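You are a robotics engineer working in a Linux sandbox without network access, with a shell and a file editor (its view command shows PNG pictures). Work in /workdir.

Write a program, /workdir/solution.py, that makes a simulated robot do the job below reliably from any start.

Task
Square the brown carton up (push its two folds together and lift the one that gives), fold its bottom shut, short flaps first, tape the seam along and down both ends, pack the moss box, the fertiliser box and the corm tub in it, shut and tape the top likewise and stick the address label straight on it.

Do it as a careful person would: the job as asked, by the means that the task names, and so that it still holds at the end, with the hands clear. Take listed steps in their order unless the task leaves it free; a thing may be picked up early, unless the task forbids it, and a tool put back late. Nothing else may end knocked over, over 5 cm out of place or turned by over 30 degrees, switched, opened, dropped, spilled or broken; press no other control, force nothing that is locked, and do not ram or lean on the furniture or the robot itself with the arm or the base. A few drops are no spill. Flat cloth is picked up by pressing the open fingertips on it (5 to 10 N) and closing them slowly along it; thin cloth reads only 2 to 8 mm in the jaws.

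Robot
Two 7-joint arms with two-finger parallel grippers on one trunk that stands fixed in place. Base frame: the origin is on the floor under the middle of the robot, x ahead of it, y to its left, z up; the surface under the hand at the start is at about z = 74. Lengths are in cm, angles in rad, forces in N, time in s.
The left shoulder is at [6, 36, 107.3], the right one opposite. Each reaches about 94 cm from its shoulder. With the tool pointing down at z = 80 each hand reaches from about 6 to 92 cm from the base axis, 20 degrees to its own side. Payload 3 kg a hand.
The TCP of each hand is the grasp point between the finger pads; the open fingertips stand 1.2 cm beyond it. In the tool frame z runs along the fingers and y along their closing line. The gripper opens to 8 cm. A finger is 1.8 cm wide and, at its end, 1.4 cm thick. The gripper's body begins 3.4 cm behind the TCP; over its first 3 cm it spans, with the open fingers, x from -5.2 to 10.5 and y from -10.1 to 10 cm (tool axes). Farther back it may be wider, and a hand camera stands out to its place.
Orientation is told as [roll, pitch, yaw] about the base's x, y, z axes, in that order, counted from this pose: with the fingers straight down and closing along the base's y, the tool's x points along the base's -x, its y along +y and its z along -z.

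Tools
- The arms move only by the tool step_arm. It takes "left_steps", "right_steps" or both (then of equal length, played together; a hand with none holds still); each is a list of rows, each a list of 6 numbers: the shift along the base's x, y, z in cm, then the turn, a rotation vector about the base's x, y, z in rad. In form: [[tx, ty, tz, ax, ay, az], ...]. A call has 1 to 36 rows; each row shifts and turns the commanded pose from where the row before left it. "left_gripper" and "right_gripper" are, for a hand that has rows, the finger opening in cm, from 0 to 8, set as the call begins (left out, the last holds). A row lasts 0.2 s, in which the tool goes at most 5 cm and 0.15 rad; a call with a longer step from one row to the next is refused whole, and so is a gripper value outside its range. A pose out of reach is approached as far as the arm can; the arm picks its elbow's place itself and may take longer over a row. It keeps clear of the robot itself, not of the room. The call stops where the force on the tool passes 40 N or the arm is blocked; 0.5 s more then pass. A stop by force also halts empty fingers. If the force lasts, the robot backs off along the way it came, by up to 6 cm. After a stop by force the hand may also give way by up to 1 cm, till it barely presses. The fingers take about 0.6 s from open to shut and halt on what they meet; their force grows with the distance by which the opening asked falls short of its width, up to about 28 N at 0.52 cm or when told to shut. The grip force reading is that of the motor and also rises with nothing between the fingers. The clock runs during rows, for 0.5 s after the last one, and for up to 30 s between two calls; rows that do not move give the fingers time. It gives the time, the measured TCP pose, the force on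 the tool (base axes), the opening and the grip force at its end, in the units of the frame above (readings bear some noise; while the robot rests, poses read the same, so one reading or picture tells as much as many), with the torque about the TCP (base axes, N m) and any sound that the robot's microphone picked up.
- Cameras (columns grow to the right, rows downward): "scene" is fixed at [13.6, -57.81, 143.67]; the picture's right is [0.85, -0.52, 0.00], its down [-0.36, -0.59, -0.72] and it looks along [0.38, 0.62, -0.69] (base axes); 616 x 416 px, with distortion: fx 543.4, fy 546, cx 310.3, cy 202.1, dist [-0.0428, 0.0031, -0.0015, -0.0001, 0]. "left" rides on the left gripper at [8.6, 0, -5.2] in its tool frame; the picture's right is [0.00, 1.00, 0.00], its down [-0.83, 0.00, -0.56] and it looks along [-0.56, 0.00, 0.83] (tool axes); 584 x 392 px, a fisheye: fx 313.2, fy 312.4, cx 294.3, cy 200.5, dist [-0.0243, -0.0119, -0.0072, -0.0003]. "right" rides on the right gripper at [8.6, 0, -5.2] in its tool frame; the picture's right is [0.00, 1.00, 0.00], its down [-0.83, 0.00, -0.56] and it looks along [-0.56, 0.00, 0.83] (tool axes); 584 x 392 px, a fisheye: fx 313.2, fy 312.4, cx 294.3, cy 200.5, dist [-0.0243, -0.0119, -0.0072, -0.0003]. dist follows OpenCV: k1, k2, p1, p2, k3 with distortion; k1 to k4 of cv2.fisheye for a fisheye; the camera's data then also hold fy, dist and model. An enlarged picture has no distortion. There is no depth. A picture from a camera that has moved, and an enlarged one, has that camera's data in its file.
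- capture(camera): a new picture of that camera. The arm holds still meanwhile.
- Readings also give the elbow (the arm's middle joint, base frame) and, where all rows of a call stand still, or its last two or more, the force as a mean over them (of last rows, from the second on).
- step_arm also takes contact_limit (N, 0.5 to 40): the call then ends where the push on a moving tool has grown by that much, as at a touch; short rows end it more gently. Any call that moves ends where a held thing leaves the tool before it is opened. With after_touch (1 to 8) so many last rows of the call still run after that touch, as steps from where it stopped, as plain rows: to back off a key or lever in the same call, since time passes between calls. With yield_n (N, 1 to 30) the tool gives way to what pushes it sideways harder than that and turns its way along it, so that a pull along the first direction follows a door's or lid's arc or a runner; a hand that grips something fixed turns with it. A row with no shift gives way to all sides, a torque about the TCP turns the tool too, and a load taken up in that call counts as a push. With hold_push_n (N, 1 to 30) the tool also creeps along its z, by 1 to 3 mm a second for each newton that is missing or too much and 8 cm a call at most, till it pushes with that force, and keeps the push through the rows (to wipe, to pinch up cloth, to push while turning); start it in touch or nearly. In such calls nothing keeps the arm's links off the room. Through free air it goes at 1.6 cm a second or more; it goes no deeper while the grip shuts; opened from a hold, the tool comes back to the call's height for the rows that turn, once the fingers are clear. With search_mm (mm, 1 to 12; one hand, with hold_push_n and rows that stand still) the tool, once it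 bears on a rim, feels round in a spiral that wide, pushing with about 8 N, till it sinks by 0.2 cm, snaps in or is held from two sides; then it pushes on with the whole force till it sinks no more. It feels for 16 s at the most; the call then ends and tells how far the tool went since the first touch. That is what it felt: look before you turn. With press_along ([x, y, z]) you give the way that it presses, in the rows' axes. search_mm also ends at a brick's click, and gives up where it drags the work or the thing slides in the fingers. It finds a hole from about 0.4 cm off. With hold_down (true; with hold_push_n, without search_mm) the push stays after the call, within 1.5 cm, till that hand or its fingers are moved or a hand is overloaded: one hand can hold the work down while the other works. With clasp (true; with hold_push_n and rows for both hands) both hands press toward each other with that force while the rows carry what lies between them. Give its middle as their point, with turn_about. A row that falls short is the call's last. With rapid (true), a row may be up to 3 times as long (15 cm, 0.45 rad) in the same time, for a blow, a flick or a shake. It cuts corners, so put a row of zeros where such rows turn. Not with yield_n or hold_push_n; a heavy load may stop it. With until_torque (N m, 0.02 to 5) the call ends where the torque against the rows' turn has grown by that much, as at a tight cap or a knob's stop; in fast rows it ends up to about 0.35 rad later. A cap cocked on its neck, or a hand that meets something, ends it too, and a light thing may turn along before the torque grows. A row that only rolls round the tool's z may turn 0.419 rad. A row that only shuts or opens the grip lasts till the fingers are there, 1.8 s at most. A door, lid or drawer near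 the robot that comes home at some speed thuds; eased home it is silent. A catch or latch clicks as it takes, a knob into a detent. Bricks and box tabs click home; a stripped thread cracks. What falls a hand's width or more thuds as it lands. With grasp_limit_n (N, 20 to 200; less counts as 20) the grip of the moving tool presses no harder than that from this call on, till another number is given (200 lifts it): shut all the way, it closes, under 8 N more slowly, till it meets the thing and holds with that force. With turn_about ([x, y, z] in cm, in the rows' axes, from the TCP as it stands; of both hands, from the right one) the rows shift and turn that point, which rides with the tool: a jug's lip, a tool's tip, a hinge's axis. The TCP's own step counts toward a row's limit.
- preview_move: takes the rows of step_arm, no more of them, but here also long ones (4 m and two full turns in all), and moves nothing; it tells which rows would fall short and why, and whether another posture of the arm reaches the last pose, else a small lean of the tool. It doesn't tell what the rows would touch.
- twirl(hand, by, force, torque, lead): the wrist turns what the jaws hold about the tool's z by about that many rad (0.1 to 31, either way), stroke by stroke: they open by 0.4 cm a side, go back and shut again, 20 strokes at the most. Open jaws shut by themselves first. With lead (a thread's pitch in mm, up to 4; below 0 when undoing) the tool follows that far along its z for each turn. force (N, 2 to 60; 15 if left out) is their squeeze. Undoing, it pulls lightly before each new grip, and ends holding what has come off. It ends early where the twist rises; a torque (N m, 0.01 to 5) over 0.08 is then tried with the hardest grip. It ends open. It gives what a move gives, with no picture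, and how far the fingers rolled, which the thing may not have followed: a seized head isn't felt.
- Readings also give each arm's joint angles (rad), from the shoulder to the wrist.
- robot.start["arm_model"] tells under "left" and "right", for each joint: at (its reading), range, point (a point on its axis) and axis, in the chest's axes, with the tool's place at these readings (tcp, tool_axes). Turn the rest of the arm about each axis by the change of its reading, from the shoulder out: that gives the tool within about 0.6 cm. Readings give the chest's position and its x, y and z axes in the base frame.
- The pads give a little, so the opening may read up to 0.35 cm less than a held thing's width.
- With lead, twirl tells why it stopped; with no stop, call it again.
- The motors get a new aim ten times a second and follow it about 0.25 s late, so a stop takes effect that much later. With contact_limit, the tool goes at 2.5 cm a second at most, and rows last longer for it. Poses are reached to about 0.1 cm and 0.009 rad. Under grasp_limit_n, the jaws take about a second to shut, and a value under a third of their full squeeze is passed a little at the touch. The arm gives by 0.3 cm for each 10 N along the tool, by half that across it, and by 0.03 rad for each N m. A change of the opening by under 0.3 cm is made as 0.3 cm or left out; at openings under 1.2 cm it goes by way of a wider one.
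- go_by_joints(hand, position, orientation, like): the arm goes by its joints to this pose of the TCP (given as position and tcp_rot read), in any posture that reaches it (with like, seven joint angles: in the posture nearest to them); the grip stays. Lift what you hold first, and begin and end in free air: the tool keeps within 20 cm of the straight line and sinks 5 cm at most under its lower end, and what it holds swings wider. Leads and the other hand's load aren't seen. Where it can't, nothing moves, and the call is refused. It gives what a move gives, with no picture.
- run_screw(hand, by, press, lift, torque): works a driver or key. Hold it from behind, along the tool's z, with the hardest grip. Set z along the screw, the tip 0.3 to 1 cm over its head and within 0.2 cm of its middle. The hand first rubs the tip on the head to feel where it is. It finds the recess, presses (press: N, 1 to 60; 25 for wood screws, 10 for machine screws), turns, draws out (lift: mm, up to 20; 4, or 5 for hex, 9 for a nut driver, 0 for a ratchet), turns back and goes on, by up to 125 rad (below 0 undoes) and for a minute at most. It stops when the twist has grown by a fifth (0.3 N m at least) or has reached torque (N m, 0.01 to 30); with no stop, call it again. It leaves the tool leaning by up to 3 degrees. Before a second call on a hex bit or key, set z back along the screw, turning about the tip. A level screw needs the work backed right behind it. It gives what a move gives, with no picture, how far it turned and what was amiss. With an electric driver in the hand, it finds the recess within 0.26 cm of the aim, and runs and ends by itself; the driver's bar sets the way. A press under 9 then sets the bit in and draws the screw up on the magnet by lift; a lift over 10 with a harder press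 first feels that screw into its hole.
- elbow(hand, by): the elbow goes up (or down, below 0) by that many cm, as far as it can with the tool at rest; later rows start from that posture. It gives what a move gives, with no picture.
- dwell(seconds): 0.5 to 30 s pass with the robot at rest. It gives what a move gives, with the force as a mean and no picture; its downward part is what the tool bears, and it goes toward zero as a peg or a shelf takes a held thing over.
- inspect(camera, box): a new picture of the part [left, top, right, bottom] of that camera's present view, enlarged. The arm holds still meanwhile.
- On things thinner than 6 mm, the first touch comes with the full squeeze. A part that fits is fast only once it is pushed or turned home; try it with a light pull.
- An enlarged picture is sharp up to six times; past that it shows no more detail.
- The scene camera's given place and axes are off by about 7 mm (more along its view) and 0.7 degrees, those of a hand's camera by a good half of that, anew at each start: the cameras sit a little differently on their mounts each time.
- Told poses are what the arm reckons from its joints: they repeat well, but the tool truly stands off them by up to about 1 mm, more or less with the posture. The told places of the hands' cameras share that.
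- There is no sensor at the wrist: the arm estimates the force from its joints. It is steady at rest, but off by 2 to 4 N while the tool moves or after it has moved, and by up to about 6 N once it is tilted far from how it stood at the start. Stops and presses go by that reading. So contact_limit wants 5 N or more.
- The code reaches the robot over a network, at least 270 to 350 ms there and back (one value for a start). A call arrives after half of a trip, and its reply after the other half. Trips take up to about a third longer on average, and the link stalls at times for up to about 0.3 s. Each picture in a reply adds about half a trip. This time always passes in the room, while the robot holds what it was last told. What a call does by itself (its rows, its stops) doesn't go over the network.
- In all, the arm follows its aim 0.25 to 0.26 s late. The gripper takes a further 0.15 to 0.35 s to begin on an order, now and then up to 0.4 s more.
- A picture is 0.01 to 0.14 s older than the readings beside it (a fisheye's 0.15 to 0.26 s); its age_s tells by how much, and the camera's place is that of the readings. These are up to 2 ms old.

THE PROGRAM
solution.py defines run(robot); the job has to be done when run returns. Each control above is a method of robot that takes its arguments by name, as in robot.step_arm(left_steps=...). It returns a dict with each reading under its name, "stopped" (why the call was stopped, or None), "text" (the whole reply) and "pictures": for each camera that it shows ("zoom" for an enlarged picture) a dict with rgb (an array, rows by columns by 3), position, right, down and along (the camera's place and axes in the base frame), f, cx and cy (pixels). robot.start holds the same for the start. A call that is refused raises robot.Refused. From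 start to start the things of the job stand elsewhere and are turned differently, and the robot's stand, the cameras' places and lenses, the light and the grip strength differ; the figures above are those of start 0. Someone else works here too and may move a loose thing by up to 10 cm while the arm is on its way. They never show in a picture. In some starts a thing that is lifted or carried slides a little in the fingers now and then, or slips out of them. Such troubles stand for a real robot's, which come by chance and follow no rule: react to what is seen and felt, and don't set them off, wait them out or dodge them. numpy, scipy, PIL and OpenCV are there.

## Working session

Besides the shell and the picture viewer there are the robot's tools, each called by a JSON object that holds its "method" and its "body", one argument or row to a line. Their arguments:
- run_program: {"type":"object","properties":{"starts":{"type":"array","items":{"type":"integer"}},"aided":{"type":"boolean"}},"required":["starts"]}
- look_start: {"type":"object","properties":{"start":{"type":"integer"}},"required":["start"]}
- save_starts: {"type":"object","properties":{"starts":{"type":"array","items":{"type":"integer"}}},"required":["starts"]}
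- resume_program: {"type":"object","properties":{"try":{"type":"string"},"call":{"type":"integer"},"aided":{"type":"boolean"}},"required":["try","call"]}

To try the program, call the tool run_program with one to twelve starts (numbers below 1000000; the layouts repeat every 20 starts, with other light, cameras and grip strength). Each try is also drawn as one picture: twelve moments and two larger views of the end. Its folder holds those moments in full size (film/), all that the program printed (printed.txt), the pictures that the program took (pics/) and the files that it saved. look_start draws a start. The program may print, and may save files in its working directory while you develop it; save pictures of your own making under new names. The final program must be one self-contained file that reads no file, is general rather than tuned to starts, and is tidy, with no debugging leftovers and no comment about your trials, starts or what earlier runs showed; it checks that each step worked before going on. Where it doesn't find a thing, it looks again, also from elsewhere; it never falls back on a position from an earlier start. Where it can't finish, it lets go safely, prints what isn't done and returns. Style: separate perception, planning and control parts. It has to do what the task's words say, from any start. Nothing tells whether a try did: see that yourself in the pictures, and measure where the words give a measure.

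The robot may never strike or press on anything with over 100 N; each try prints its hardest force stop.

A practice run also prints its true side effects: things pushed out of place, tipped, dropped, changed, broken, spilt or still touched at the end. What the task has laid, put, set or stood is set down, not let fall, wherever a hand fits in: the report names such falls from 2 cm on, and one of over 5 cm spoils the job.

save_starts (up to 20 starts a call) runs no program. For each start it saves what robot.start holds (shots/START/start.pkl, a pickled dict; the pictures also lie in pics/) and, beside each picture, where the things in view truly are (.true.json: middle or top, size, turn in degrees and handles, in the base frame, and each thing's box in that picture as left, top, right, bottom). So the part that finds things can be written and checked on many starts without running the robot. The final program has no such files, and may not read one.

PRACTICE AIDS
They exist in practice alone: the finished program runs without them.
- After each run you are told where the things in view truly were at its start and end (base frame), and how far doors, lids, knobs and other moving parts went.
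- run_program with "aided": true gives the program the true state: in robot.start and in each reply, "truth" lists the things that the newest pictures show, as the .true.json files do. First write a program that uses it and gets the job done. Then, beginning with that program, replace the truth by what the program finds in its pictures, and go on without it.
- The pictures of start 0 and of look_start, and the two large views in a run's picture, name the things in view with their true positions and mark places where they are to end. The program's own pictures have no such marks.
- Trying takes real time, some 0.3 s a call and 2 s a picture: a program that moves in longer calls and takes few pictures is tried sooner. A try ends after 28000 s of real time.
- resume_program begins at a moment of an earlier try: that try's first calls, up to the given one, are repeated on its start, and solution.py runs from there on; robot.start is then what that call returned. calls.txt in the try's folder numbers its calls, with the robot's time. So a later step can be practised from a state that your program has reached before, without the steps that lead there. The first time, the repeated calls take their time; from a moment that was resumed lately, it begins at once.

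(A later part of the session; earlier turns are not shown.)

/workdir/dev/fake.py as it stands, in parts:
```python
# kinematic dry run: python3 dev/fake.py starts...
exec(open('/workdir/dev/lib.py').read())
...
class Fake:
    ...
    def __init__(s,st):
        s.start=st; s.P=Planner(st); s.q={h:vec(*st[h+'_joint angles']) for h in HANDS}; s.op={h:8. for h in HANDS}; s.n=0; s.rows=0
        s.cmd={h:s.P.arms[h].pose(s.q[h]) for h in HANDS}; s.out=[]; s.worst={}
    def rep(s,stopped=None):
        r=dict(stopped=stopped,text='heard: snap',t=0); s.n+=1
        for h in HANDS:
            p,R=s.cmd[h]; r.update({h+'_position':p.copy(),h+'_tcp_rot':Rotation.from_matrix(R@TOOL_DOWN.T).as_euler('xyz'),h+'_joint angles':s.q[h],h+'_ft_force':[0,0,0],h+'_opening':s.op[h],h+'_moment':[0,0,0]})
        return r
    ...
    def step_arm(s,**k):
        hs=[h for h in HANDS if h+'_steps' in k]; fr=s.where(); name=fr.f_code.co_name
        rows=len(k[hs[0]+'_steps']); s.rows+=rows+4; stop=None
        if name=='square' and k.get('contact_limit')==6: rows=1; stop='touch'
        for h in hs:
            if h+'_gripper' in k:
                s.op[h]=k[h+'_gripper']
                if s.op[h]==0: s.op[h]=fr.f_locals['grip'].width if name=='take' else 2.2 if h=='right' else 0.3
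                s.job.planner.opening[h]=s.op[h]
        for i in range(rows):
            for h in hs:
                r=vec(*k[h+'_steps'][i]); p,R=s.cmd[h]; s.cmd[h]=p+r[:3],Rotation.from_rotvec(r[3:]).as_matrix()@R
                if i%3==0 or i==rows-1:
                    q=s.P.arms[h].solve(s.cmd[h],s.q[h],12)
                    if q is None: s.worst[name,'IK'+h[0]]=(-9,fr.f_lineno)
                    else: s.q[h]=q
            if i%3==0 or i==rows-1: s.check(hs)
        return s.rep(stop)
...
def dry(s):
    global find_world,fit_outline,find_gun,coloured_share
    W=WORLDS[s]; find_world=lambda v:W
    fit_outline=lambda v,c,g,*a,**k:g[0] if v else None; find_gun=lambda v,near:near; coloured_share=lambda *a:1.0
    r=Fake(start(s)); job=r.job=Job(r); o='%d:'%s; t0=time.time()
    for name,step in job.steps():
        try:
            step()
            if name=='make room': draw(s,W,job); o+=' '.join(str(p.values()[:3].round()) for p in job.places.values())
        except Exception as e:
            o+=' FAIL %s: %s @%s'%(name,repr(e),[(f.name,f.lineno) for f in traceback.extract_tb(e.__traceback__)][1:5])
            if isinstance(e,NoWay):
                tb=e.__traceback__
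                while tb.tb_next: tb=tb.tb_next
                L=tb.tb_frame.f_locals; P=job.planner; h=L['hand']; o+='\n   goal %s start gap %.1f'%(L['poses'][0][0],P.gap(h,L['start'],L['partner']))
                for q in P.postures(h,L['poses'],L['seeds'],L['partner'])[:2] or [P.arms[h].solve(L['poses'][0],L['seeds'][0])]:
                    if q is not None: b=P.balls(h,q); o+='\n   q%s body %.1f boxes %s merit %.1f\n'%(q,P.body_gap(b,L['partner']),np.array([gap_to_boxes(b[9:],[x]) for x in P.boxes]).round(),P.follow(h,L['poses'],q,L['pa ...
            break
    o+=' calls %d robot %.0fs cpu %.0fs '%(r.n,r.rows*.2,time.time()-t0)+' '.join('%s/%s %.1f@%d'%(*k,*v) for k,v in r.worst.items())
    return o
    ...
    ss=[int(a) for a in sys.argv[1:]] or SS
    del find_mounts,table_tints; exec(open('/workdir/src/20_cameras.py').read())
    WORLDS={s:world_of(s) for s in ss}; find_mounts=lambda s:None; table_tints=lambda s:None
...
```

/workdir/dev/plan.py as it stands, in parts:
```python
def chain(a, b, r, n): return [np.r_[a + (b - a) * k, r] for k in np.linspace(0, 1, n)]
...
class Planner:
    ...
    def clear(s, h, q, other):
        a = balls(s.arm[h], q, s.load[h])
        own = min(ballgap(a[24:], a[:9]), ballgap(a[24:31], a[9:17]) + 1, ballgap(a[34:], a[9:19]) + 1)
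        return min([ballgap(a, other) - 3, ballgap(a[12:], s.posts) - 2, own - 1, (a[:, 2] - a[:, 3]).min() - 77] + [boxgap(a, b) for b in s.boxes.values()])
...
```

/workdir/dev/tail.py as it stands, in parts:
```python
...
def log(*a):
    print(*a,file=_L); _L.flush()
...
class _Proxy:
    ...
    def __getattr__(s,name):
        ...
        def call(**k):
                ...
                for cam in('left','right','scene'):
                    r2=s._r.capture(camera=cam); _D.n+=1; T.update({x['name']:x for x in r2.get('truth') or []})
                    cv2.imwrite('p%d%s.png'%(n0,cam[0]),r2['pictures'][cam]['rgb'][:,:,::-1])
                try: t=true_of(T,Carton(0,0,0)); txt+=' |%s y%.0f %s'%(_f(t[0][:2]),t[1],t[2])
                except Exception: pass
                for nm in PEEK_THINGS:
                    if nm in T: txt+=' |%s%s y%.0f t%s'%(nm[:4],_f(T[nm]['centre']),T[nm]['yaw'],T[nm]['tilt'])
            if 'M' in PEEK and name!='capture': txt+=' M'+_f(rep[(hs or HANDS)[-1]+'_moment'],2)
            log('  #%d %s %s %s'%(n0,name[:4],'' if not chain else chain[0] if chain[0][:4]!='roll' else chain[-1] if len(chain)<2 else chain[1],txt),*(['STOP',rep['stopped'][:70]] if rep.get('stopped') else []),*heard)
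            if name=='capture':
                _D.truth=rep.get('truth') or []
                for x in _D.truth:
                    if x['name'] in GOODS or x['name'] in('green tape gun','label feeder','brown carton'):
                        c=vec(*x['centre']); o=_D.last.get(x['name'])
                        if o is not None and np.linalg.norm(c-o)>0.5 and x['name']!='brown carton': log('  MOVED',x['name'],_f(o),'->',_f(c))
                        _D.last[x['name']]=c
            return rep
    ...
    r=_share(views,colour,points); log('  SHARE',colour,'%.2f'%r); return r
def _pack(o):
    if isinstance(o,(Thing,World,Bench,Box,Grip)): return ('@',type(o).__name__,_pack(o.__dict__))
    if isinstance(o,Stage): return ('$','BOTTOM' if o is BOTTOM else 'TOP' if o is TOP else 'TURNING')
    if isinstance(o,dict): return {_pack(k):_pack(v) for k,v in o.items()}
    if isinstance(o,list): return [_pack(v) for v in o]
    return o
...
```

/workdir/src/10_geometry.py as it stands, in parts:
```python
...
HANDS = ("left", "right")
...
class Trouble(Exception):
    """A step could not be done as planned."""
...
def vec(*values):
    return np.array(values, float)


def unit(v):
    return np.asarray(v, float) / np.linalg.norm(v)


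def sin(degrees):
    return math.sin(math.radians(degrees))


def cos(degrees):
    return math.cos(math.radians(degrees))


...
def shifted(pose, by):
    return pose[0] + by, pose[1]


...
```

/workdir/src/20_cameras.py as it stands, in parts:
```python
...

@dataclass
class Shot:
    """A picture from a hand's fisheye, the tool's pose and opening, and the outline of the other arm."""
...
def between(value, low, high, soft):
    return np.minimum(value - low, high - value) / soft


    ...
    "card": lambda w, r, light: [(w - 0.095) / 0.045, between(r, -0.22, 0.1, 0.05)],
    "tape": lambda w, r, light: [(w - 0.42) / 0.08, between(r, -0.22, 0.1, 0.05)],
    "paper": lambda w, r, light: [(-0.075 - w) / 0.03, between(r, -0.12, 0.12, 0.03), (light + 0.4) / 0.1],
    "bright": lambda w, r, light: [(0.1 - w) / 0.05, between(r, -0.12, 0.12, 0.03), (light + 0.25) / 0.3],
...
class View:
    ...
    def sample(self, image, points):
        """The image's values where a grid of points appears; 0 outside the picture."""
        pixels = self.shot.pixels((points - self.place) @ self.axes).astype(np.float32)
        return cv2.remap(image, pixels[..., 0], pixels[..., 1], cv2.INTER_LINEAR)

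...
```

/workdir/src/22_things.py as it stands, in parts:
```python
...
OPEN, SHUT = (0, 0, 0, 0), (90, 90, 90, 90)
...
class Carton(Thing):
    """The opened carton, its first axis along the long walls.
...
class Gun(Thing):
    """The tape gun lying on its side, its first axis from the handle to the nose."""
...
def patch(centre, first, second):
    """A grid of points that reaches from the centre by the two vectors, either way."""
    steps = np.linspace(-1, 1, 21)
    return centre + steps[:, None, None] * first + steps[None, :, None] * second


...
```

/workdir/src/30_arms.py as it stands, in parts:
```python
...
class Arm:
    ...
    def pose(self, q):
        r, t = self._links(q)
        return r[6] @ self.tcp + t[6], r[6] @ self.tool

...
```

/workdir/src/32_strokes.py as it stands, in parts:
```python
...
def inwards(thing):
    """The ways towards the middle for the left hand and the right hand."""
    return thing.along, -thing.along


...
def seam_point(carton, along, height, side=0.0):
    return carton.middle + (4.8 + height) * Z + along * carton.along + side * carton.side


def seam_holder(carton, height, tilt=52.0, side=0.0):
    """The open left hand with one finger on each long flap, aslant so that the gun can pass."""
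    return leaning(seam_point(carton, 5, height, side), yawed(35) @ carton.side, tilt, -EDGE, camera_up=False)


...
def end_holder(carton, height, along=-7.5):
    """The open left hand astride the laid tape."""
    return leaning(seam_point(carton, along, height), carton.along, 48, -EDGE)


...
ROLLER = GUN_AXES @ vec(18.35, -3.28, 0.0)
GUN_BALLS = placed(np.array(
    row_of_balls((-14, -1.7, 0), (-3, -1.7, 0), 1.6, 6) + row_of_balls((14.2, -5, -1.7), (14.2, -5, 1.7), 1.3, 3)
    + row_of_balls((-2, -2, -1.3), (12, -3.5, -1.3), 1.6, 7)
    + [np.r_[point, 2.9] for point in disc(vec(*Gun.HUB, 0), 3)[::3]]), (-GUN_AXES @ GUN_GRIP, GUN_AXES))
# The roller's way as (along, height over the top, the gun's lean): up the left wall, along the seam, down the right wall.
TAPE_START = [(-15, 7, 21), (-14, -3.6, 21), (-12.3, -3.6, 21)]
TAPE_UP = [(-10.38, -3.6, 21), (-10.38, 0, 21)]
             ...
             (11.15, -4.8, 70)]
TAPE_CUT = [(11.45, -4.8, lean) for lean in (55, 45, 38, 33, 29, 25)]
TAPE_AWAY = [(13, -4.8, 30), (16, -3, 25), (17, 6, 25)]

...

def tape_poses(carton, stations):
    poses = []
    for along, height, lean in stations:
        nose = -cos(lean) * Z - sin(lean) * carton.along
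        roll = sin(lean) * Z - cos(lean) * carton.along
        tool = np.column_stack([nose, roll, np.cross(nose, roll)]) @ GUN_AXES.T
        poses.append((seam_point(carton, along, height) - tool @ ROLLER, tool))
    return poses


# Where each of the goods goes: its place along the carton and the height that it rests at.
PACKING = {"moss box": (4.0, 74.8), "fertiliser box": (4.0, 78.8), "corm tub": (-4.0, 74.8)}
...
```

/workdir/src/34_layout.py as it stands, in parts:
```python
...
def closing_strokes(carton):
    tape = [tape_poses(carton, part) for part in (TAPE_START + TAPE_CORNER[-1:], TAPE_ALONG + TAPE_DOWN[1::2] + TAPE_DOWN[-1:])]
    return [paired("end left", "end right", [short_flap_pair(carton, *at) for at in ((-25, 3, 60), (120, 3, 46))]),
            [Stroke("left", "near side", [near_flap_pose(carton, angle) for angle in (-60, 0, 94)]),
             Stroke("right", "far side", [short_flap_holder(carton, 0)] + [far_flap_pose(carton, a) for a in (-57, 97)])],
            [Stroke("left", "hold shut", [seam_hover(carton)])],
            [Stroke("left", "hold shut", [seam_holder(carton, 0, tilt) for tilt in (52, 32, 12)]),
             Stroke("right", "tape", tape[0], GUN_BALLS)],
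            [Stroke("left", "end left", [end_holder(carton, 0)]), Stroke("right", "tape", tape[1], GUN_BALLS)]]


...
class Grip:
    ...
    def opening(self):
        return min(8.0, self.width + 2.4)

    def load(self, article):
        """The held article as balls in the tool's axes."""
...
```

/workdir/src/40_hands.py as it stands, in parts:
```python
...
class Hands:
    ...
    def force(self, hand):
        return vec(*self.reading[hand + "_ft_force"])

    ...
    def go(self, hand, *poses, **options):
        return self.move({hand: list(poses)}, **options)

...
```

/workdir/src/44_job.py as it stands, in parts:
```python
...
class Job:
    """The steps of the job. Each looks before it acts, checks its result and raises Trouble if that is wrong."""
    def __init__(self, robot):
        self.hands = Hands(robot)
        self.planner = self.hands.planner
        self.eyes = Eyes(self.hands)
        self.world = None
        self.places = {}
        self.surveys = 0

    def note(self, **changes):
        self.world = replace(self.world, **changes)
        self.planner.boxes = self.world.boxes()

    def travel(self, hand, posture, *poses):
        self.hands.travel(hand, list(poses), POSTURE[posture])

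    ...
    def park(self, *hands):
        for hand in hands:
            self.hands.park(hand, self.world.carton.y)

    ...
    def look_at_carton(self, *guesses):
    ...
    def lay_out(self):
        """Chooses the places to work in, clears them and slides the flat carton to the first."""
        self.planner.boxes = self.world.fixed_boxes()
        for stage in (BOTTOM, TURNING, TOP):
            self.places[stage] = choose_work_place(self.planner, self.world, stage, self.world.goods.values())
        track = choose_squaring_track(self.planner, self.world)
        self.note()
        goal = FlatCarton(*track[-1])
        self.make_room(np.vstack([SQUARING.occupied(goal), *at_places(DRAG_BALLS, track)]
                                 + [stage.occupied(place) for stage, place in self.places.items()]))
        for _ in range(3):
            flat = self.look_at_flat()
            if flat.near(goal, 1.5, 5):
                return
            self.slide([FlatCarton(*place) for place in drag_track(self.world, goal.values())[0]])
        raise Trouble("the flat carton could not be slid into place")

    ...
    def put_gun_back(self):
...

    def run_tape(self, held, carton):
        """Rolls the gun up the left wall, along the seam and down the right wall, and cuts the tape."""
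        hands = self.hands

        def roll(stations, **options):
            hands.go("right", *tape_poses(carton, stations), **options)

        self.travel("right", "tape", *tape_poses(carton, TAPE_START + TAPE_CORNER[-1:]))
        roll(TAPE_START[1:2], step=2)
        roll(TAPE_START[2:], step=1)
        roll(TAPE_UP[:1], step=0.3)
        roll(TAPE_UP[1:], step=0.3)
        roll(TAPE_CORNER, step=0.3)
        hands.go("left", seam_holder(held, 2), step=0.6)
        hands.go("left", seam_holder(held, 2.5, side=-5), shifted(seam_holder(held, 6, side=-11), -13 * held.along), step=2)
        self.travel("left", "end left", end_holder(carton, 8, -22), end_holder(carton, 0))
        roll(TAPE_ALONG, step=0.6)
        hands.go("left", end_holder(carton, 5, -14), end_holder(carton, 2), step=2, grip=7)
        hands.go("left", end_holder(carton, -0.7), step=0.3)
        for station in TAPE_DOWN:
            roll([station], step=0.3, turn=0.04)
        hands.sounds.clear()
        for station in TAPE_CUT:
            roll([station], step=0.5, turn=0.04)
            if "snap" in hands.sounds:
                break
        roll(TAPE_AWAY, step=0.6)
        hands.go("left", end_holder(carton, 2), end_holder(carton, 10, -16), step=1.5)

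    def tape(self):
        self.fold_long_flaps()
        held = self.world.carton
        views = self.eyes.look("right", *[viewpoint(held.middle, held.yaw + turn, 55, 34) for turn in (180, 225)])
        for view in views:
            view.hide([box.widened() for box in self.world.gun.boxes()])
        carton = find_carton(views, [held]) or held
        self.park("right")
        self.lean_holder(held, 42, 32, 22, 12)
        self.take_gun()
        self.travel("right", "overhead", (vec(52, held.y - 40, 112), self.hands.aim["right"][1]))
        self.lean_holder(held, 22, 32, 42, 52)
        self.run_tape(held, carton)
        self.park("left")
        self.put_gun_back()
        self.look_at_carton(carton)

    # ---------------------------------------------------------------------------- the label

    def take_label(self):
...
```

```bash
cd /workdir && python3 - <<'E'
p='src/32_strokes.py'; s=open(p).read()
a=s.index("TAPE_START ="); b=s.index("TAPE_CUT =")
s=s[:a]+'''TAPE_START = [(-15, 7, 10), (-14, -3.8, 10), (-12.3, -3.8, 10)]
TAPE_UP = [(-10.5, -3.8, 10), (-10.5, -1.2, 10)]
TAPE_CORNER = [(-10.5, 0, 12), (-10.7, 0.5, 15), (-10.5, 0.95, 18), (-9.8, 0.95, 21), (-5.5, 0.95, 21)]
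TAPE_ALONG = [(6, 0.95, 21)]
TAPE_DOWN = [(8, 0.95, 35), (9.5, 0.95, 50), (10.3, 0.95, 60), (10.85, 0.6, 66), (11, 0, 70), (10.8, -1, 70),
             (10.7, -4.8, 70)]
'''+s[b:]
open(p,'w').write(s)
p='src/44_job.py'; s=open(p).read()
a=s.index("    def run_tape("); b=s.index("    def tape(self)")
s=s[:a]+'''    def roll(self, carton, stations, **options):
        self.hands.go("right", *tape_poses(carton, stations), **options)

    def start_tape(self, carton):
        """Rolls the gun up the left wall till the tape is heard to come off the roll, and on over the edge."""
        self.travel("right", "tape", *tape_poses(carton, TAPE_START + TAPE_CORNER[-1:]))
        self.roll(carton, TAPE_START[1:2], step=2)
        for deeper, straighter in ((0, 0), (0.4, 0), (0.5, 6), (1.0, 6)):
            stations = [(along + deeper, height, lean - straighter) for along, height, lean in TAPE_UP]
            self.roll(carton, TAPE_START[2:], step=1)
            self.hands.sounds.clear()
            self.roll(carton, stations, step=0.3)
            if "rip" in self.hands.sounds:
                self.roll(carton, TAPE_CORNER, step=0.3)
                return
            self.roll(carton, [(TAPE_START[2][0], *stations[-1][1:])], step=1)
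        self.roll(carton, TAPE_START[::-1], step=2)
        raise Trouble("the tape does not stick to the carton")

    def end_tape(self, held, carton):
        """The left hand moves behind the gun, which rolls on along the seam and down the right wall and cuts."""
        hands = self.hands
        hands.go("left", seam_holder(held, 2), step=0.6)
        hands.go("left", seam_holder(held, 2.5, side=-5), shifted(seam_holder(held, 6, side=-11), -13 * held.along), step=2)
        self.travel("left", "end left", end_holder(carton, 8, -22), end_holder(carton, 0))
        self.roll(carton, TAPE_ALONG, step=0.6)
        hands.go("left", end_holder(carton, 5, -14), end_holder(carton, 2), step=2, grip=7)
        hands.go("left", end_holder(carton, -0.8), step=0.3)
        self.roll(carton, TAPE_DOWN[:-1], step=0.3, turn=0.04)
        self.roll(carton, TAPE_DOWN[-1:], step=0.3, turn=0.04)
        hands.sounds.clear()
        for station in TAPE_CUT:
            self.roll(carton, [station], step=0.5, turn=0.04)
            if "snap" in hands.sounds:
                break
        self.roll(carton, TAPE_AWAY, step=0.6)
        hands.go("left", end_holder(carton, 2), end_holder(carton, 10, -16), step=1.5)

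'''+s[b:]
s=s.replace('''        self.run_tape(held, carton)
''','''        self.start_tape(carton)
        self.end_tape(held, carton)
''')
s=s.replace('''        self.put_gun_back()
        self.look_at_carton(carton)
''','''        self.put_gun_back()
        bare = untaped_parts(self.look_at_carton(carton), self.views)
        if bare:
            raise Trouble("there is no tape on " + " and ".join(bare))
''')
open(p,'w').write(s)
p='src/22_things.py'; s=open(p).read()
s=s.replace('''@dataclass
class Bench:''','''def warmth(views, points, normal):
    """The median warmth of a patch of a face, in the view that sees it most squarely; None if none does."""
    for view in sorted(views, key=lambda view: -unit(view.place - points[0, 0]) @ normal):
        seen = view.sample(view.free, points) > 0.9
        if unit(view.place - points[0, 0]) @ normal > 0.15 and seen.mean() > 0.5:
            return float(np.median(view.sample(view.tints, points)[..., 0][seen]))
    return None


def untaped_parts(carton, views):
    """Where the shut upper end lacks its tape, which is more orange than the card beside it."""
    top, width = carton.middle + 4.8 * Z, 0.8 * carton.side
    spots = [("the seam", top + along * carton.along, carton.along, Z) for along in (-8, -4, 0, 4, 8)]
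    spots += [("the %s end" % hand, top - Carton.LONG * inward - 2.5 * Z, 0.4 * Z, -inward)
              for hand, inward in zip(HANDS, inwards(carton))]
    bare = set()
    for name, centre, length, normal in spots:
        tape, card = [warmth(views, patch(centre + side * carton.side, length, width), normal) for side in (0, 4.8)]
        if None not in (tape, card) and tape < card + 0.08:
            bare.add(name)
    return sorted(bare)


@dataclass
class Bench:''')
open(p,'w').write(s)
p='src/20_cameras.py'; s=open(p).read()
s=s.replace('''    "tape": lambda w, r, light: [(w - 0.42) / 0.08, between(r, -0.22, 0.1, 0.05)],\n''','')
open(p,'w').write(s)
p='dev/tail.py'; s=open(p).read()
s=s.replace("def _pack(o):","""_unt=untaped_parts
def untaped_parts(c,views):
    prof=[]
    for inw in inwards(c):
        top=c.middle+4.8*Z-Carton.LONG*inw; W=lambda d,s:warmth(views,patch(top-d*Z+s*c.side,0.1*Z,0.5*c.side),-inw) or 0
        prof.append('%.1f'%(0.25*sum(W(d,0)>W(d,4.8)+0.09 for d in np.arange(0.125,8,0.25))))
    W=lambda a,s:warmth(views,patch(c.middle+4.8*Z+a*c.along+s*c.side,0.5*c.along,0.05*c.side),Z) or 0
    mid=['%.1f'%np.mean([s for s in np.arange(-5,5,0.2) if W(a,s)>W(a,5.8)+0.15] or [9]) for a in(-8,8)]
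    r=_unt(c,views); log('  TAPE down',*prof,'off',*mid,r); return r
def _pack(o):""")
s=s.replace("chain[0] if chain[0][:4]!='roll' else chain[-1] if len(chain)<2 else chain[1]","chain[0] if chain[0][:4]!='roll' or len(chain)<2 else chain[1]")
open(p,'w').write(s)
p='dev/fake.py'; s=open(p).read()
s=s.replace("text='heard: snap'","text='heard: snap, rip'").replace("h+'_ft_force':[0,0,0]","h+'_ft_force':[0,-8 if h=='right' and s.sq else 8 if s.sq else 0,0]").replace("s.out=[];","s.out=[]; s.sq=False;")
s=s.replace("rows=len(k[hs[0]+'_steps']);","s.sq=name=='square'; rows=len(k[hs[0]+'_steps']);").replace("global find_world,","global untaped_parts,find_world,").replace("W=WORLDS[s];","untaped_parts=lambda *a:[]; W=WORLDS[s];")
open(p,'w').write(s)
E
cat > /tmp/e1.py <<'E'
def exp(job):
    h=job.hands; c=Carton(50.2,-14.3,-85,'on flaps',(SHUT,OPEN)); held=replace(job.world.carton,flaps=(SHUT,OPEN)); job.note(carton=held); job.gun_home=Gun(51.9,-42.9,2); job.note(gun=None); job.planner.load['right']=GUN_BALLS
    def roll(st,**k): h.go('right',*tape_poses(c,st),**k)
    def say(t):
        p,R=h.pose('right'); r=p+R@ROLLER-c.middle
        log('>',t,'s %.2f'%(r@c.along),'F%.1f'%(-h.force('right')@c.along),'M%.2f'%(vec(*h.reading['right_moment'])@c.side),'op',h.opening('right'),h.sounds)
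    for lean,pen in CASES:
        roll([(-12.3,-3.8,lean)],step=1)
        roll([(-11.55+pen,-3.8,lean)],step=0.3); say('%d %.1f'%(lean,pen))
        roll([(-11.55+pen,-1.2,lean)],step=0.3); say('  up')
        if h.sounds: break
        roll([(-12.3,-1.2,lean)],step=1)
    roll(TAPE_CORNER,step=0.3); job.end_tape(held,c); job.park('left'); job.put_gun_back(); untaped_parts(job.look_at_carton(c),job.views)
CASES=[(10,0.1),(10,0.3),(10,0.5),(10,0.7),(10,0.9),(10,1.1),(10,1.4)]
E
PEEK=M EXP=/tmp/e1.py ./build 99 066_start16 5
```

```text
call 115
```

{"method": "resume_program", "body": {
  "try": "066_start16",
  "call": 208,
  "aided": true
}}

```text
start 16: the program ran to its end; ended at 543 s after 55 calls; force stops 0; side effects: none; picture: runs/069_start16/film.png
truly, at the start (base frame, cm): brown carton middle [46.3, -8.7, 74.2], turned -107.0 degrees; moss box middle [50.7, 20.8, 76.0], turned -178.0 degrees; brown carton inside top [42.5, -7.5, 80.8], turned -107.0 degrees; fertiliser box middle [50.4, 8.2, 75.5], turned 41.0 degrees; corm tub middle [40.1, 19.6, 76.6], turned 119.0 degrees; address label middle [63.3, 18.0, 81.5], turned -85.0 degrees; brown carton back top flap middle [50.1, -23.4, 75.0], turned to 0.0 degrees (shut 90.0, open 0.0); brown carton right top flap middle [48.7, -26.6, 74.4], turned to -0.0 degrees (shut 90.0, open 0.0); brown carton back wall middle [42.6, -21.1, 75.0], turned to 178.0 degrees (shut 90.0, open 0.0); label feeder middle [67.2, 18.3, 77.7], turned -85.0 degrees; brown carton front top flap middle [53.9, -11.0, 74.2], turned to 0.0 degrees (shut 90.0, open 0.0); brown carton right wall middle [41.5, -24.5, 74.4], turned to 2.0 degrees (shut 90.0, open 0.0); brown carton left top flap middle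 [54.5, -7.5, 74.8], turned to 0.0 degrees (shut 90.0, open 0.0); green tape gun middle [51.8, -42.9, 76.9], turned 2.0 degrees; brown carton left wall middle [47.3, -5.3, 74.8], turned to 2.0 degrees (shut 90.0, open 0.0); brown carton back bottom flap middle [35.0, -18.8, 75.0], turned to 0.0 degrees (shut 90.0, open 0.0)
truly, at the end (base frame, cm): brown carton middle [43.3, -9.6, 85.1], turned -84.0 degrees; moss box middle [50.7, 20.8, 76.0], turned -178.0 degrees; brown carton inside top [50.0, -8.9, 89.1], turned -84.0 degrees; fertiliser box middle [50.4, 8.2, 75.5], turned 41.0 degrees; corm tub middle [40.1, 19.6, 76.6], turned 119.0 degrees; address label middle [63.3, 18.0, 81.5], turned -85.0 degrees; brown carton left bottom flap middle [49.2, -2.2, 89.3], turned to 90.0 degrees (shut 90.0, open 0.0); brown carton left wall middle [49.0, 1.1, 85.1], turned to 88.6 degrees (shut 90.0, open 0.0); brown carton front bottom flap middle [46.6, -9.3, 89.7], turned to 90.3 degrees (shut 90.0, open 0.0); seedling pot middle [44.5, -59.5, 78.0], turned 170.0 degrees; brown carton back bottom flap middle [53.4, -8.9, 89.7], turned to 90.3 degrees (shut 90.0, open 0.0); green tape gun middle [52.2, -43.0, 76.9], turned 2.0 degrees; square post middle [61.7, -59.5, 83.2], turned -90.0 degrees; seedling pot middle [53.0, -59.5, 78.0], turned -170.0 degrees; brown carton right bottom flap middle [50.8, -15.9, 89.3], turned to 90.0 degrees (shut 90.0, open 0.0); brown carton right wall middle [51.0, -19.2, 85.1], turned to 88.6 degrees (shut 90.0, open 0.0)
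truly, parts that move: brown carton back top flap turns from 90 (shut) to 0 (open) degrees: 0 at the start, 0 to 2.6 on the way, 1.2 at the end; brown carton right top flap turns from 90 (shut) to 0 (open) degrees: -0 at the start, -0 to -0 on the way, -0 at the end; brown carton back wall turns from 90 (shut) to 0 (open) degrees: 178 at the start, 91.4 to 178 on the way, 91.4 at the end; brown carton front top flap turns from 90 (shut) to 0 (open) degrees: 0 at the start, 0 to 10.5 on the way, 5.9 at the end; brown carton right wall turns from 90 (shut) to 0 (open) degrees: 2 at the start, 2 to 88.6 on the way, 88.6 at the end; brown carton left top flap turns from 90 (shut) to 0 (open) degrees: 0 at the start, 0 to 0 on the way, 0 at the end; brown carton left wall turns from 90 (shut) to 0 (open) degrees: 2 at the start, 2 to 88.6 on the way, 88.6 at the end; brown carton back bottom flap turns from 90 (shut) to 0 (open) degrees: 0 at the start, 0 to 90.4 on the way, 90.3 at the end
```

```bash
cd /workdir && grep -v "^  #" runs/069_start16/log.txt | cut -c1-150; grep "end_tape" runs/069_start16/log.txt | grep " R(" | cut -c8-130
```

```text
> 10 0.1 s -11.64 F-1.4 M-0.19 op 2.19 []
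>   up s -11.60 F-1.5 M0.14 op 2.21 []
> 10 0.3 s -11.60 F0.4 M0.30 op 2.21 []
>   up s -11.54 F-0.1 M0.13 op 2.21 []
> 10 0.5 s -11.56 F1.8 M0.40 op 2.21 []
>   up s -11.52 F0.5 M0.24 op 2.21 []
> 10 0.7 s -11.44 F2.4 M0.47 op 2.21 ['rip']
>   up s -11.40 F1.9 M0.39 op 2.21 ['rip', 'rip']
  FIT Carton  (50.0 -9.1 -84.1 0.2 90.0 90.0 90.0 90.0) v4 ERR 0.00 0.01 0.2 | z85.1 w89 T0,0,6,? B90,90,90,90
  TAPE down 0.2 0.5 off 0.4 0.0 ['the right end']
END
step end_tape:413 R(50.9 -23.9 109.4) F(2 -1 8) o2.21 M(0.05 0.10 -0.13) rip, rip, rip, rip
step end_tape:416 R(51.8 -34.0 106.3) F(2 -2 3) o2.21 M(0.00 0.05 -0.07) rip, rip
step end_tape:416 R(52.5 -41.7 99.6) F(2 -7 4) o2.21 M(-0.26 0.00 -0.29)
step end_tape:416 R(52.4 -41.7 98.8) F(2 -14 10) o2.26 M(0.11 -0.08 -0.24)
step end_tape:417 R(52.4 -41.6 94.8) F(2 -14 8) o2.73 M(0.55 0.18 -0.11)
step end_tape:420 R(52.3 -39.3 98.9) F(2 -13 9) o2.83 M(0.55 0.26 -0.27)
step end_tape:420 R(52.0 -37.0 101.1) F(4 -15 13) o2.91 M(0.36 0.39 0.03)
step end_tape:420 R(51.9 -35.1 102.4) F(2 -17 15) o3.00 M(0.48 0.43 -0.21)
step end_tape:420 R(51.9 -33.5 103.1) F(3 -18 18) o3.06 M(0.68 0.43 -0.27)
step end_tape:420 R(51.7 -31.9 103.0) F(1 -4 -3) o2.23 M(-0.49 0.04 -0.35) snap
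step end_tape:423 R(52.1 -36.1 114.1) F(1 -3 -3) o2.25 M(-0.47 0.12 -0.28)
```

```bash
cd /workdir && python3 - <<'E'
p='src/32_strokes.py'; s=open(p).read()
a=s.index("TAPE_CORNER ="); b=s.index("TAPE_AWAY =")
s=s[:a]+'''TAPE_CORNER = [(-10.5, 0, 12), (-10.7, 0.5, 15), (-10.5, 0.95, 18), (-9.8, 0.95, 21)]
TAPE_ALONG = [(-5.5, 0.95, 21), (6, 0.95, 21)]
TAPE_OVER = [(8, 0.9, 35), (9.5, 0.85, 50), (10.4, 0.9, 58), (11.1, 0.7, 64), (11.45, 0.1, 68), (11.5, -1.0, 70)]
TAPE_DOWN = [(11.0, -1.0, 70), (11.0, -4.8, 70)]
TAPE_CUT = [(11.45, -4.8, lean) for lean in (55, 45, 38, 33, 29, 25)]
'''+s[b:]
s=s.replace('''def tape_poses(carton, stations):
    poses = []
''','''def tape_poses(carton, stations, longer=0.0):
    """Tool poses for the roller's stations; the roller stands so much farther from the jaws than usual."""
    poses = []
''').replace("(seam_point(carton, along, height) - tool @ ROLLER, tool)","(seam_point(carton, along, height) - tool @ ROLLER - longer * nose, tool)")
s=s.replace('''# Where each of the goods goes''','''def moved_on(stations, by):
    return [(along + by, height, lean) for along, height, lean in stations]


# Where each of the goods goes''')
open(p,'w').write(s)
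p='src/34_layout.py'; s=open(p).read()
s=s.replace("(TAPE_START + TAPE_CORNER[-1:], TAPE_ALONG + TAPE_DOWN[1::2] + TAPE_DOWN[-1:])","(TAPE_START + TAPE_ALONG[:1], TAPE_ALONG[1:] + TAPE_OVER[1::2] + TAPE_DOWN[1:])")
open(p,'w').write(s)
p='src/44_job.py'; s=open(p).read()
a=s.index("    def roll("); b=s.index("    def tape(self)")
s=s[:a]+'''    def roll(self, carton, stations, **options):
        self.hands.go("right", *tape_poses(carton, stations, self.gun_longer), **options)

    def anchor_tape(self, carton):
        """Rolls the gun up the left wall, pressing harder each time, till the tape is heard to come off the roll."""
        for deeper, lean in ((0, 10), (0.4, 10), (0.4, 15), (0.9, 6)):
            stations = [(along + deeper, height, lean) for along, height, _ in TAPE_UP]
            self.roll(carton, TAPE_START[2:], step=1)
            self.hands.sounds.clear()
            self.roll(carton, stations, step=0.3)
            if "rip" in self.hands.sounds:
                return
            self.roll(carton, moved_on(stations[-1:], -2.5), step=1)
        self.roll(carton, TAPE_START[::-1], step=2)
        raise Trouble("the tape does not stick to the carton")

    def start_tape(self, carton):
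        """Sticks the tape to the left wall and draws it onto the top, where the roller's push is set by feel."""
        self.gun_longer = 0.0
        self.travel("right", "tape", *tape_poses(carton, TAPE_START + TAPE_ALONG[:1]))
        self.roll(carton, TAPE_START[1:2], step=2)
        unloaded = self.hands.force("right")[2]
        self.anchor_tape(carton)
        self.roll(carton, TAPE_CORNER, step=0.3)
        for _ in range(4):
            excess = self.hands.force("right")[2] - unloaded - 12
            if abs(excess) < 3:
                break
            self.gun_longer += excess / 30
            self.roll(carton, TAPE_CORNER[-1:], step=0.15)
        self.roll(carton, TAPE_ALONG[:1], step=0.3)

    def feel_end_wall(self, carton):
        """Presses the roller on the right wall; gives how much farther on than reckoned the wall stands."""
        for deeper in (0.0, 0.35, 0.7, 1.05):
            self.roll(carton, moved_on(TAPE_DOWN[:1], -deeper), step=0.2)
            aim, reached = [position + axes @ ROLLER for position, axes in (self.hands.aim["right"], self.hands.pose("right"))]
            give = (reached - aim) @ carton.along
            if give > 0.3:
                break
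        return give - 0.55 - deeper

    def end_tape(self, held, carton):
        """The left hand moves behind the gun, which rolls on along the seam and down the right wall and cuts."""
        hands = self.hands
        hands.go("left", seam_holder(held, 2), step=0.6)
        hands.go("left", seam_holder(held, 2.5, side=-5), shifted(seam_holder(held, 6, side=-11), -13 * held.along), step=2)
        self.travel("left", "end left", end_holder(carton, 8, -22), end_holder(carton, 0))
        self.roll(carton, TAPE_ALONG[1:], step=0.6)
        hands.go("left", end_holder(carton, 5, -14), end_holder(carton, 2), step=2, grip=7)
        hands.go("left", end_holder(carton, -0.8), step=0.3)
        self.roll(carton, TAPE_OVER, step=0.3, turn=0.04)
        wall = self.feel_end_wall(carton)
        self.roll(carton, moved_on(TAPE_DOWN, wall), step=0.3)
        hands.sounds.clear()
        for station in moved_on(TAPE_CUT, wall):
            self.roll(carton, [station], step=0.5, turn=0.04)
            if "snap" in hands.sounds:
                break
        self.roll(carton, TAPE_AWAY, step=0.6)
        hands.go("left", end_holder(carton, 2), end_holder(carton, 10, -16), step=1.5)

'''+s[b:]
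s=s.replace("        self.surveys = 0\n","        self.surveys = 0\n        self.gun_longer = 0.0\n")
open(p,'w').write(s)
p='dev/tail.py'; s=open(p).read()
s=s.replace("def _pack(o):","""_few=Job.feel_end_wall
def few(s,c):
    r=_few(s,c); log('  WALL %.2f longer %.2f'%(r,s.gun_longer)); return r
Job.feel_end_wall=few
def _pack(o):""")
open(p,'w').write(s)
E
cat > /tmp/e1.py <<'E'
def exp(job):
    h=job.hands; c=Carton(50.2,-14.3,-85,'on flaps',(SHUT,OPEN)); held=replace(job.world.carton,flaps=(SHUT,OPEN)); job.note(carton=held); job.gun_home=Gun(51.9,-42.9,2); job.note(gun=None); job.planner.load['right']=GUN_BALLS
    t=job.travel; job.travel=lambda *a:None; job.start_tape(c); job.travel=t
    job.end_tape(held,c); job.park('left'); job.put_gun_back(); untaped_parts(job.look_at_carton(c),job.views)
E
PEEK=M EXP=/tmp/e1.py ./build 99 066_start16 5
```

```text
call 115
```

{"method": "resume_program", "body": {
  "try": "066_start16",
  "call": 208,
  "aided": true
}}

```text
start 16: the program ran to its end; ended at 532 s after 53 calls; force stops 0; side effects: none; picture: runs/070_start16/film.png
truly, at the start (base frame, cm): brown carton middle [46.3, -8.7, 74.2], turned -107.0 degrees; moss box middle [50.7, 20.8, 76.0], turned -178.0 degrees; brown carton inside top [42.5, -7.5, 80.8], turned -107.0 degrees; fertiliser box middle [50.4, 8.2, 75.5], turned 41.0 degrees; corm tub middle [40.1, 19.6, 76.6], turned 119.0 degrees; address label middle [63.3, 18.0, 81.5], turned -85.0 degrees; brown carton back top flap middle [50.1, -23.4, 75.0], turned to 0.0 degrees (shut 90.0, open 0.0); brown carton right top flap middle [48.7, -26.6, 74.4], turned to -0.0 degrees (shut 90.0, open 0.0); brown carton back wall middle [42.6, -21.1, 75.0], turned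 to 178.0 degrees (shut 90.0, open 0.0); label feeder middle [67.2, 18.3, 77.7], turned -85.0 degrees; brown carton front top flap middle [53.9, -11.0, 74.2], turned to 0.0 degrees (shut 90.0, open 0.0); brown carton right wall middle [41.5, -24.5, 74.4], turned to 2.0 degrees (shut 90.0, open 0.0); brown carton left top flap middle [54.5, -7.5, 74.8], turned to 0.0 degrees (shut 90.0, open 0.0); green tape gun middle [51.8, -42.9, 76.9], turned 2.0 degrees; brown carton left wall middle [47.3, -5.3, 74.8], turned to 2.0 degrees (shut 90.0, open 0.0); brown carton back bottom flap middle [35.0, -18.8, 75.0], turned to 0.0 degrees (shut 90.0, open 0.0)
truly, at the end (base frame, cm): brown carton middle [43.4, -14.8, 85.1], turned -85.0 degrees; moss box middle [50.7, 20.8, 76.0], turned -178.0 degrees; brown carton inside top [50.1, -14.2, 89.1], turned -85.0 degrees; fertiliser box middle [50.4, 8.2, 75.5], turned 41.0 degrees; corm tub middle [40.1, 19.6, 76.6], turned 119.0 degrees; address label middle [63.3, 18.0, 81.5], turned -85.0 degrees; brown carton left bottom flap middle [49.4, -7.5, 89.3], turned to 90.0 degrees (shut 90.0, open 0.0); brown carton right bottom flap middle [50.7, -21.2, 89.3], turned to 90.0 degrees (shut 90.0, open 0.0); brown carton left wall middle [49.2, -4.2, 85.1], turned to 88.6 degrees (shut 90.0, open 0.0); brown carton right wall middle [51.0, -24.5, 85.1], turned to 88.6 degrees (shut 90.0, open 0.0); seedling pot middle [44.5, -59.5, 78.0], turned 170.0 degrees; green tape gun middle [52.9, -42.9, 76.9], turned 2.0 degrees; square post middle [61.7, -59.5, 83.2], turned -90.0 degrees; seedling pot middle [53.0, -59.5, 78.0], turned -170.0 degrees; brown carton front bottom flap middle [46.7, -14.5, 89.7], turned to 90.4 degrees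 (shut 90.0, open 0.0); light module middle [39.6, -65.2, 74.9], turned 90.0 degrees
truly, parts that move: brown carton back top flap turns from 90 (shut) to 0 (open) degrees: 0 at the start, 0 to 2.6 on the way, 0.7 at the end; brown carton right top flap turns from 90 (shut) to 0 (open) degrees: -0 at the start, -0 to -0 on the way, -0 at the end; brown carton back wall turns from 90 (shut) to 0 (open) degrees: 178 at the start, 91.4 to 178 on the way, 91.4 at the end; brown carton front top flap turns from 90 (shut) to 0 (open) degrees: 0 at the start, 0 to 9.1 on the way, 6 at the end; brown carton right wall turns from 90 (shut) to 0 (open) degrees: 2 at the start, 2 to 88.6 on the way, 88.6 at the end; brown carton left top flap turns from 90 (shut) to 0 (open) degrees: 0 at the start, 0 to 0 on the way, 0 at the end; brown carton left wall turns from 90 (shut) to 0 (open) degrees: 2 at the start, 2 to 88.6 on the way, 88.6 at the end; brown carton back bottom flap turns from 90 (shut) to 0 (open) degrees: 0 at the start, 0 to 90.4 on the way, 90.3 at the end
```

```bash
cd /workdir && grep -v "^  #" runs/070_start16/log.txt | cut -c1-150; grep "_tape\|feel" runs/070_start16/log.txt | grep " R(" | cut -c12-130
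```

```text
  WALL -1.90 longer -0.88
  FIT Carton  (50.1 -14.3 -85.0 2.5 90.0 90.0 90.0 90.0) v4 ERR -0.05 0.01 0.4 | z85.1 w89 T0,0,6,? B90,90,90,90
  TAPE down 4.5 0.8 off 0.1 -0.1 ['the right end']
END
 start_tape:409 R(49.0 -0.3 104.7) F(1 -4 -2) o2.21 M(-0.38 0.06 -0.41)
 anchor_tape:396 R(49.1 -2.0 104.8) F(2 -3 -3) o2.19 M(-0.23 0.07 -0.31)
 anchor_tape:398 R(49.3 -3.6 107.4) F(2 2 -4) o2.23 M(0.38 0.29 -0.28) rip, rip
 start_tape:412 R(49.7 -8.0 109.3) F(1 0 4) o2.21 M(0.29 0.17 -0.31) rip
 start_tape:418 R(49.6 -7.8 109.1) F(2 0 3) o2.21 M(0.30 0.20 -0.24)
 start_tape:418 R(49.6 -7.7 108.9) F(3 1 1) o2.21 M(0.43 0.12 -0.33)
 start_tape:418 R(49.6 -7.7 108.7) F(1 0 3) o2.21 M(0.44 0.04 -0.19)
 start_tape:418 R(49.6 -7.5 108.5) F(2 -0 3) o2.22 M(0.57 0.12 -0.33)
 start_tape:419 R(50.0 -12.0 108.7) F(0 -1 7) o2.52 M(0.35 0.23 -0.13)
 end_tape:437 R(50.9 -23.4 108.6) F(1 1 10) o2.53 M(0.62 0.10 -0.02) rip, rip, rip, rip
 end_tape:440 R(51.9 -33.5 105.3) F(1 -1 3) o2.33 M(-0.04 0.07 -0.14) rip, rip, rip
 end_tape:440 R(52.4 -40.7 98.9) F(1 -4 4) o2.35 M(0.41 0.18 -0.31) rip
 end_tape:440 R(52.4 -40.9 98.3) F(2 -3 6) o2.40 M(0.39 -0.02 -0.16)
 feel_end_wall:424 R(52.5 -40.4 98.2) F(2 -5 4) o2.42 M(0.36 0.24 -0.31)
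 feel_end_wall:424 R(52.4 -40.0 98.3) F(3 -4 4) o2.42 M(0.29 0.03 -0.34) rip
 feel_end_wall:424 R(52.4 -39.7 98.3) F(2 -5 3) o2.42 M(0.36 0.20 -0.42)
 feel_end_wall:424 R(52.4 -39.3 98.3) F(2 -5 3) o2.42 M(0.36 0.25 -0.36)
 end_tape:442 R(52.2 -38.5 94.6) F(1 -3 6) o2.88 M(0.80 0.12 0.15) rip
 end_tape:445 R(52.1 -36.0 98.2) F(2 -4 5) o3.03 M(0.91 0.27 -0.15) rip
 end_tape:445 R(51.9 -33.7 100.3) F(1 -5 6) o3.21 M(1.17 0.41 -0.11)
 end_tape:445 R(51.7 -31.9 101.4) F(2 -6 8) o3.38 M(1.25 0.37 -0.35)
 end_tape:445 R(51.6 -30.4 102.1) F(1 -4 10) o3.49 M(1.32 0.27 0.00)
 end_tape:445 R(51.5 -29.3 102.6) F(0 -5 11) o3.63 M(1.43 -0.04 -0.23)
 end_tape:445 R(51.5 -28.1 103.0) F(1 -5 13) o3.76 M(1.73 0.02 -0.15)
 end_tape:448 R(52.2 -35.5 113.4) F(2 -3 -3) o2.23 M(-0.32 0.28 -0.30) snap
```

```bash
cd /workdir && python3 - <<'E'
p='src/32_strokes.py'; s=open(p).read()
a=s.index("TAPE_CORNER ="); b=s.index("TAPE_CUT =")
s=s[:a]+'''TAPE_CORNER = [(-10.5, 0, 10), (-10.7, 0.5, 10), (-10.5, 1.0, 10), (-9.3, 1.0, 8), (-8, 0.8, 8)]
TAPE_ALONG = [(-5.5, 0.8, 8), (8.5, 0.8, 10)]
TAPE_OVER = [(10.3 + 0.85 * sin(turn), 0.85 * cos(turn) - 0.05, 10 + turn * 2 / 3) for turn in (0, 15, 30, 45, 60, 75, 90)]
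TAPE_DOWN = [(11.1, -1.2, 70), (11.1, -4.8, 70)]
'''+s[b:]
s=s.replace("[(11.45, -4.8, lean)","[(11.5, -4.8, lean)")
open(p,'w').write(s)
p='src/34_layout.py'; s=open(p).read()
s=s.replace("TAPE_OVER[1::2]","TAPE_OVER[2::2]")
open(p,'w').write(s)
p='src/44_job.py'; s=open(p).read()
s=s.replace('''        for _ in range(4):
            excess = self.hands.force("right")[2] - unloaded - 12
            if abs(excess) < 3:
                break
            self.gun_longer += excess / 30
''','''        for _ in range(3):
            excess = self.hands.force("right")[2] - unloaded - 11
            if abs(excess) < 3.5:
                break
            self.gun_longer += excess / 25
''').replace("return give - 0.55 - deeper","return give - 0.5 - deeper")
open(p,'w').write(s)
E
PEEK=M EXP=/tmp/e1.py ./build 99 066_start16 5
```

```text
call 115
```

{"method": "resume_program", "body": {
  "try": "066_start16",
  "call": 208,
  "aided": true
}}

```text
start 16: the program ran to its end; ended at 534 s after 52 calls; force stops 0; side effects: none; picture: runs/071_start16/film.png
truly, at the start (base frame, cm): brown carton middle [46.3, -8.7, 74.2], turned -107.0 degrees; moss box middle [50.7, 20.8, 76.0], turned -178.0 degrees; brown carton inside top [42.5, -7.5, 80.8], turned -107.0 degrees; fertiliser box middle [50.4, 8.2, 75.5], turned 41.0 degrees; corm tub middle [40.1, 19.6, 76.6], turned 119.0 degrees; address label middle [63.3, 18.0, 81.5], turned -85.0 degrees; brown carton back top flap middle [50.1, -23.4, 75.0], turned to 0.0 degrees (shut 90.0, open 0.0); brown carton right top flap middle [48.7, -26.6, 74.4], turned to -0.0 degrees (shut 90.0, open 0.0); brown carton back wall middle [42.6, -21.1, 75.0], turned to 178.0 degrees (shut 90.0,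 open 0.0); label feeder middle [67.2, 18.3, 77.7], turned -85.0 degrees; brown carton front top flap middle [53.9, -11.0, 74.2], turned to 0.0 degrees (shut 90.0, open 0.0); brown carton right wall middle [41.5, -24.5, 74.4], turned to 2.0 degrees (shut 90.0, open 0.0); brown carton left top flap middle [54.5, -7.5, 74.8], turned to 0.0 degrees (shut 90.0, open 0.0); green tape gun middle [51.8, -42.9, 76.9], turned 2.0 degrees; brown carton left wall middle [47.3, -5.3, 74.8], turned to 2.0 degrees (shut 90.0, open 0.0); brown carton back bottom flap middle [35.0, -18.8, 75.0], turned to 0.0 degrees (shut 90.0, open 0.0)
truly, at the end (base frame, cm): brown carton middle [43.5, -14.6, 85.1], turned -85.0 degrees; moss box middle [50.7, 20.8, 76.0], turned -178.0 degrees; brown carton inside top [50.2, -14.0, 89.1], turned -85.0 degrees; fertiliser box middle [50.4, 8.2, 75.5], turned 41.0 degrees; corm tub middle [40.1, 19.6, 76.6], turned 119.0 degrees; address label middle [63.3, 18.0, 81.5], turned -85.0 degrees; brown carton left bottom flap middle [49.5, -7.3, 89.3], turned to 89.9 degrees (shut 90.0, open 0.0); brown carton left wall middle [49.2, -4.0, 85.1], turned to 88.5 degrees (shut 90.0, open 0.0); brown carton right bottom flap middle [50.9, -21.0, 89.3], turned to 89.9 degrees (shut 90.0, open 0.0); brown carton right wall middle [51.2, -24.3, 85.1], turned to 88.5 degrees (shut 90.0, open 0.0); seedling pot middle [44.5, -59.5, 78.0], turned 170.0 degrees; green tape gun middle [52.4, -42.9, 76.9], turned 2.0 degrees; square post middle [61.7, -59.5, 83.2], turned -90.0 degrees; seedling pot middle [53.0, -59.5, 78.0], turned -170.0 degrees; brown carton front bottom flap middle [46.8, -14.3, 89.7], turned to 90.3 degrees (shut 90.0, open 0.0); light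 module middle [39.6, -65.2, 74.9], turned 90.0 degrees
truly, parts that move: brown carton back top flap turns from 90 (shut) to 0 (open) degrees: 0 at the start, 0 to 2.6 on the way, 0.9 at the end; brown carton right top flap turns from 90 (shut) to 0 (open) degrees: -0 at the start, -0 to -0 on the way, -0 at the end; brown carton back wall turns from 90 (shut) to 0 (open) degrees: 178 at the start, 91.5 to 178 on the way, 91.5 at the end; brown carton front top flap turns from 90 (shut) to 0 (open) degrees: 0 at the start, 0 to 8.8 on the way, 6.1 at the end; brown carton right wall turns from 90 (shut) to 0 (open) degrees: 2 at the start, 2 to 88.5 on the way, 88.5 at the end; brown carton left top flap turns from 90 (shut) to 0 (open) degrees: 0 at the start, 0 to 0 on the way, 0 at the end; brown carton left wall turns from 90 (shut) to 0 (open) degrees: 2 at the start, 2 to 88.6 on the way, 88.5 at the end; brown carton back bottom flap turns from 90 (shut) to 0 (open) degrees: 0 at the start, 0 to 90.4 on the way, 90.3 at the end
```

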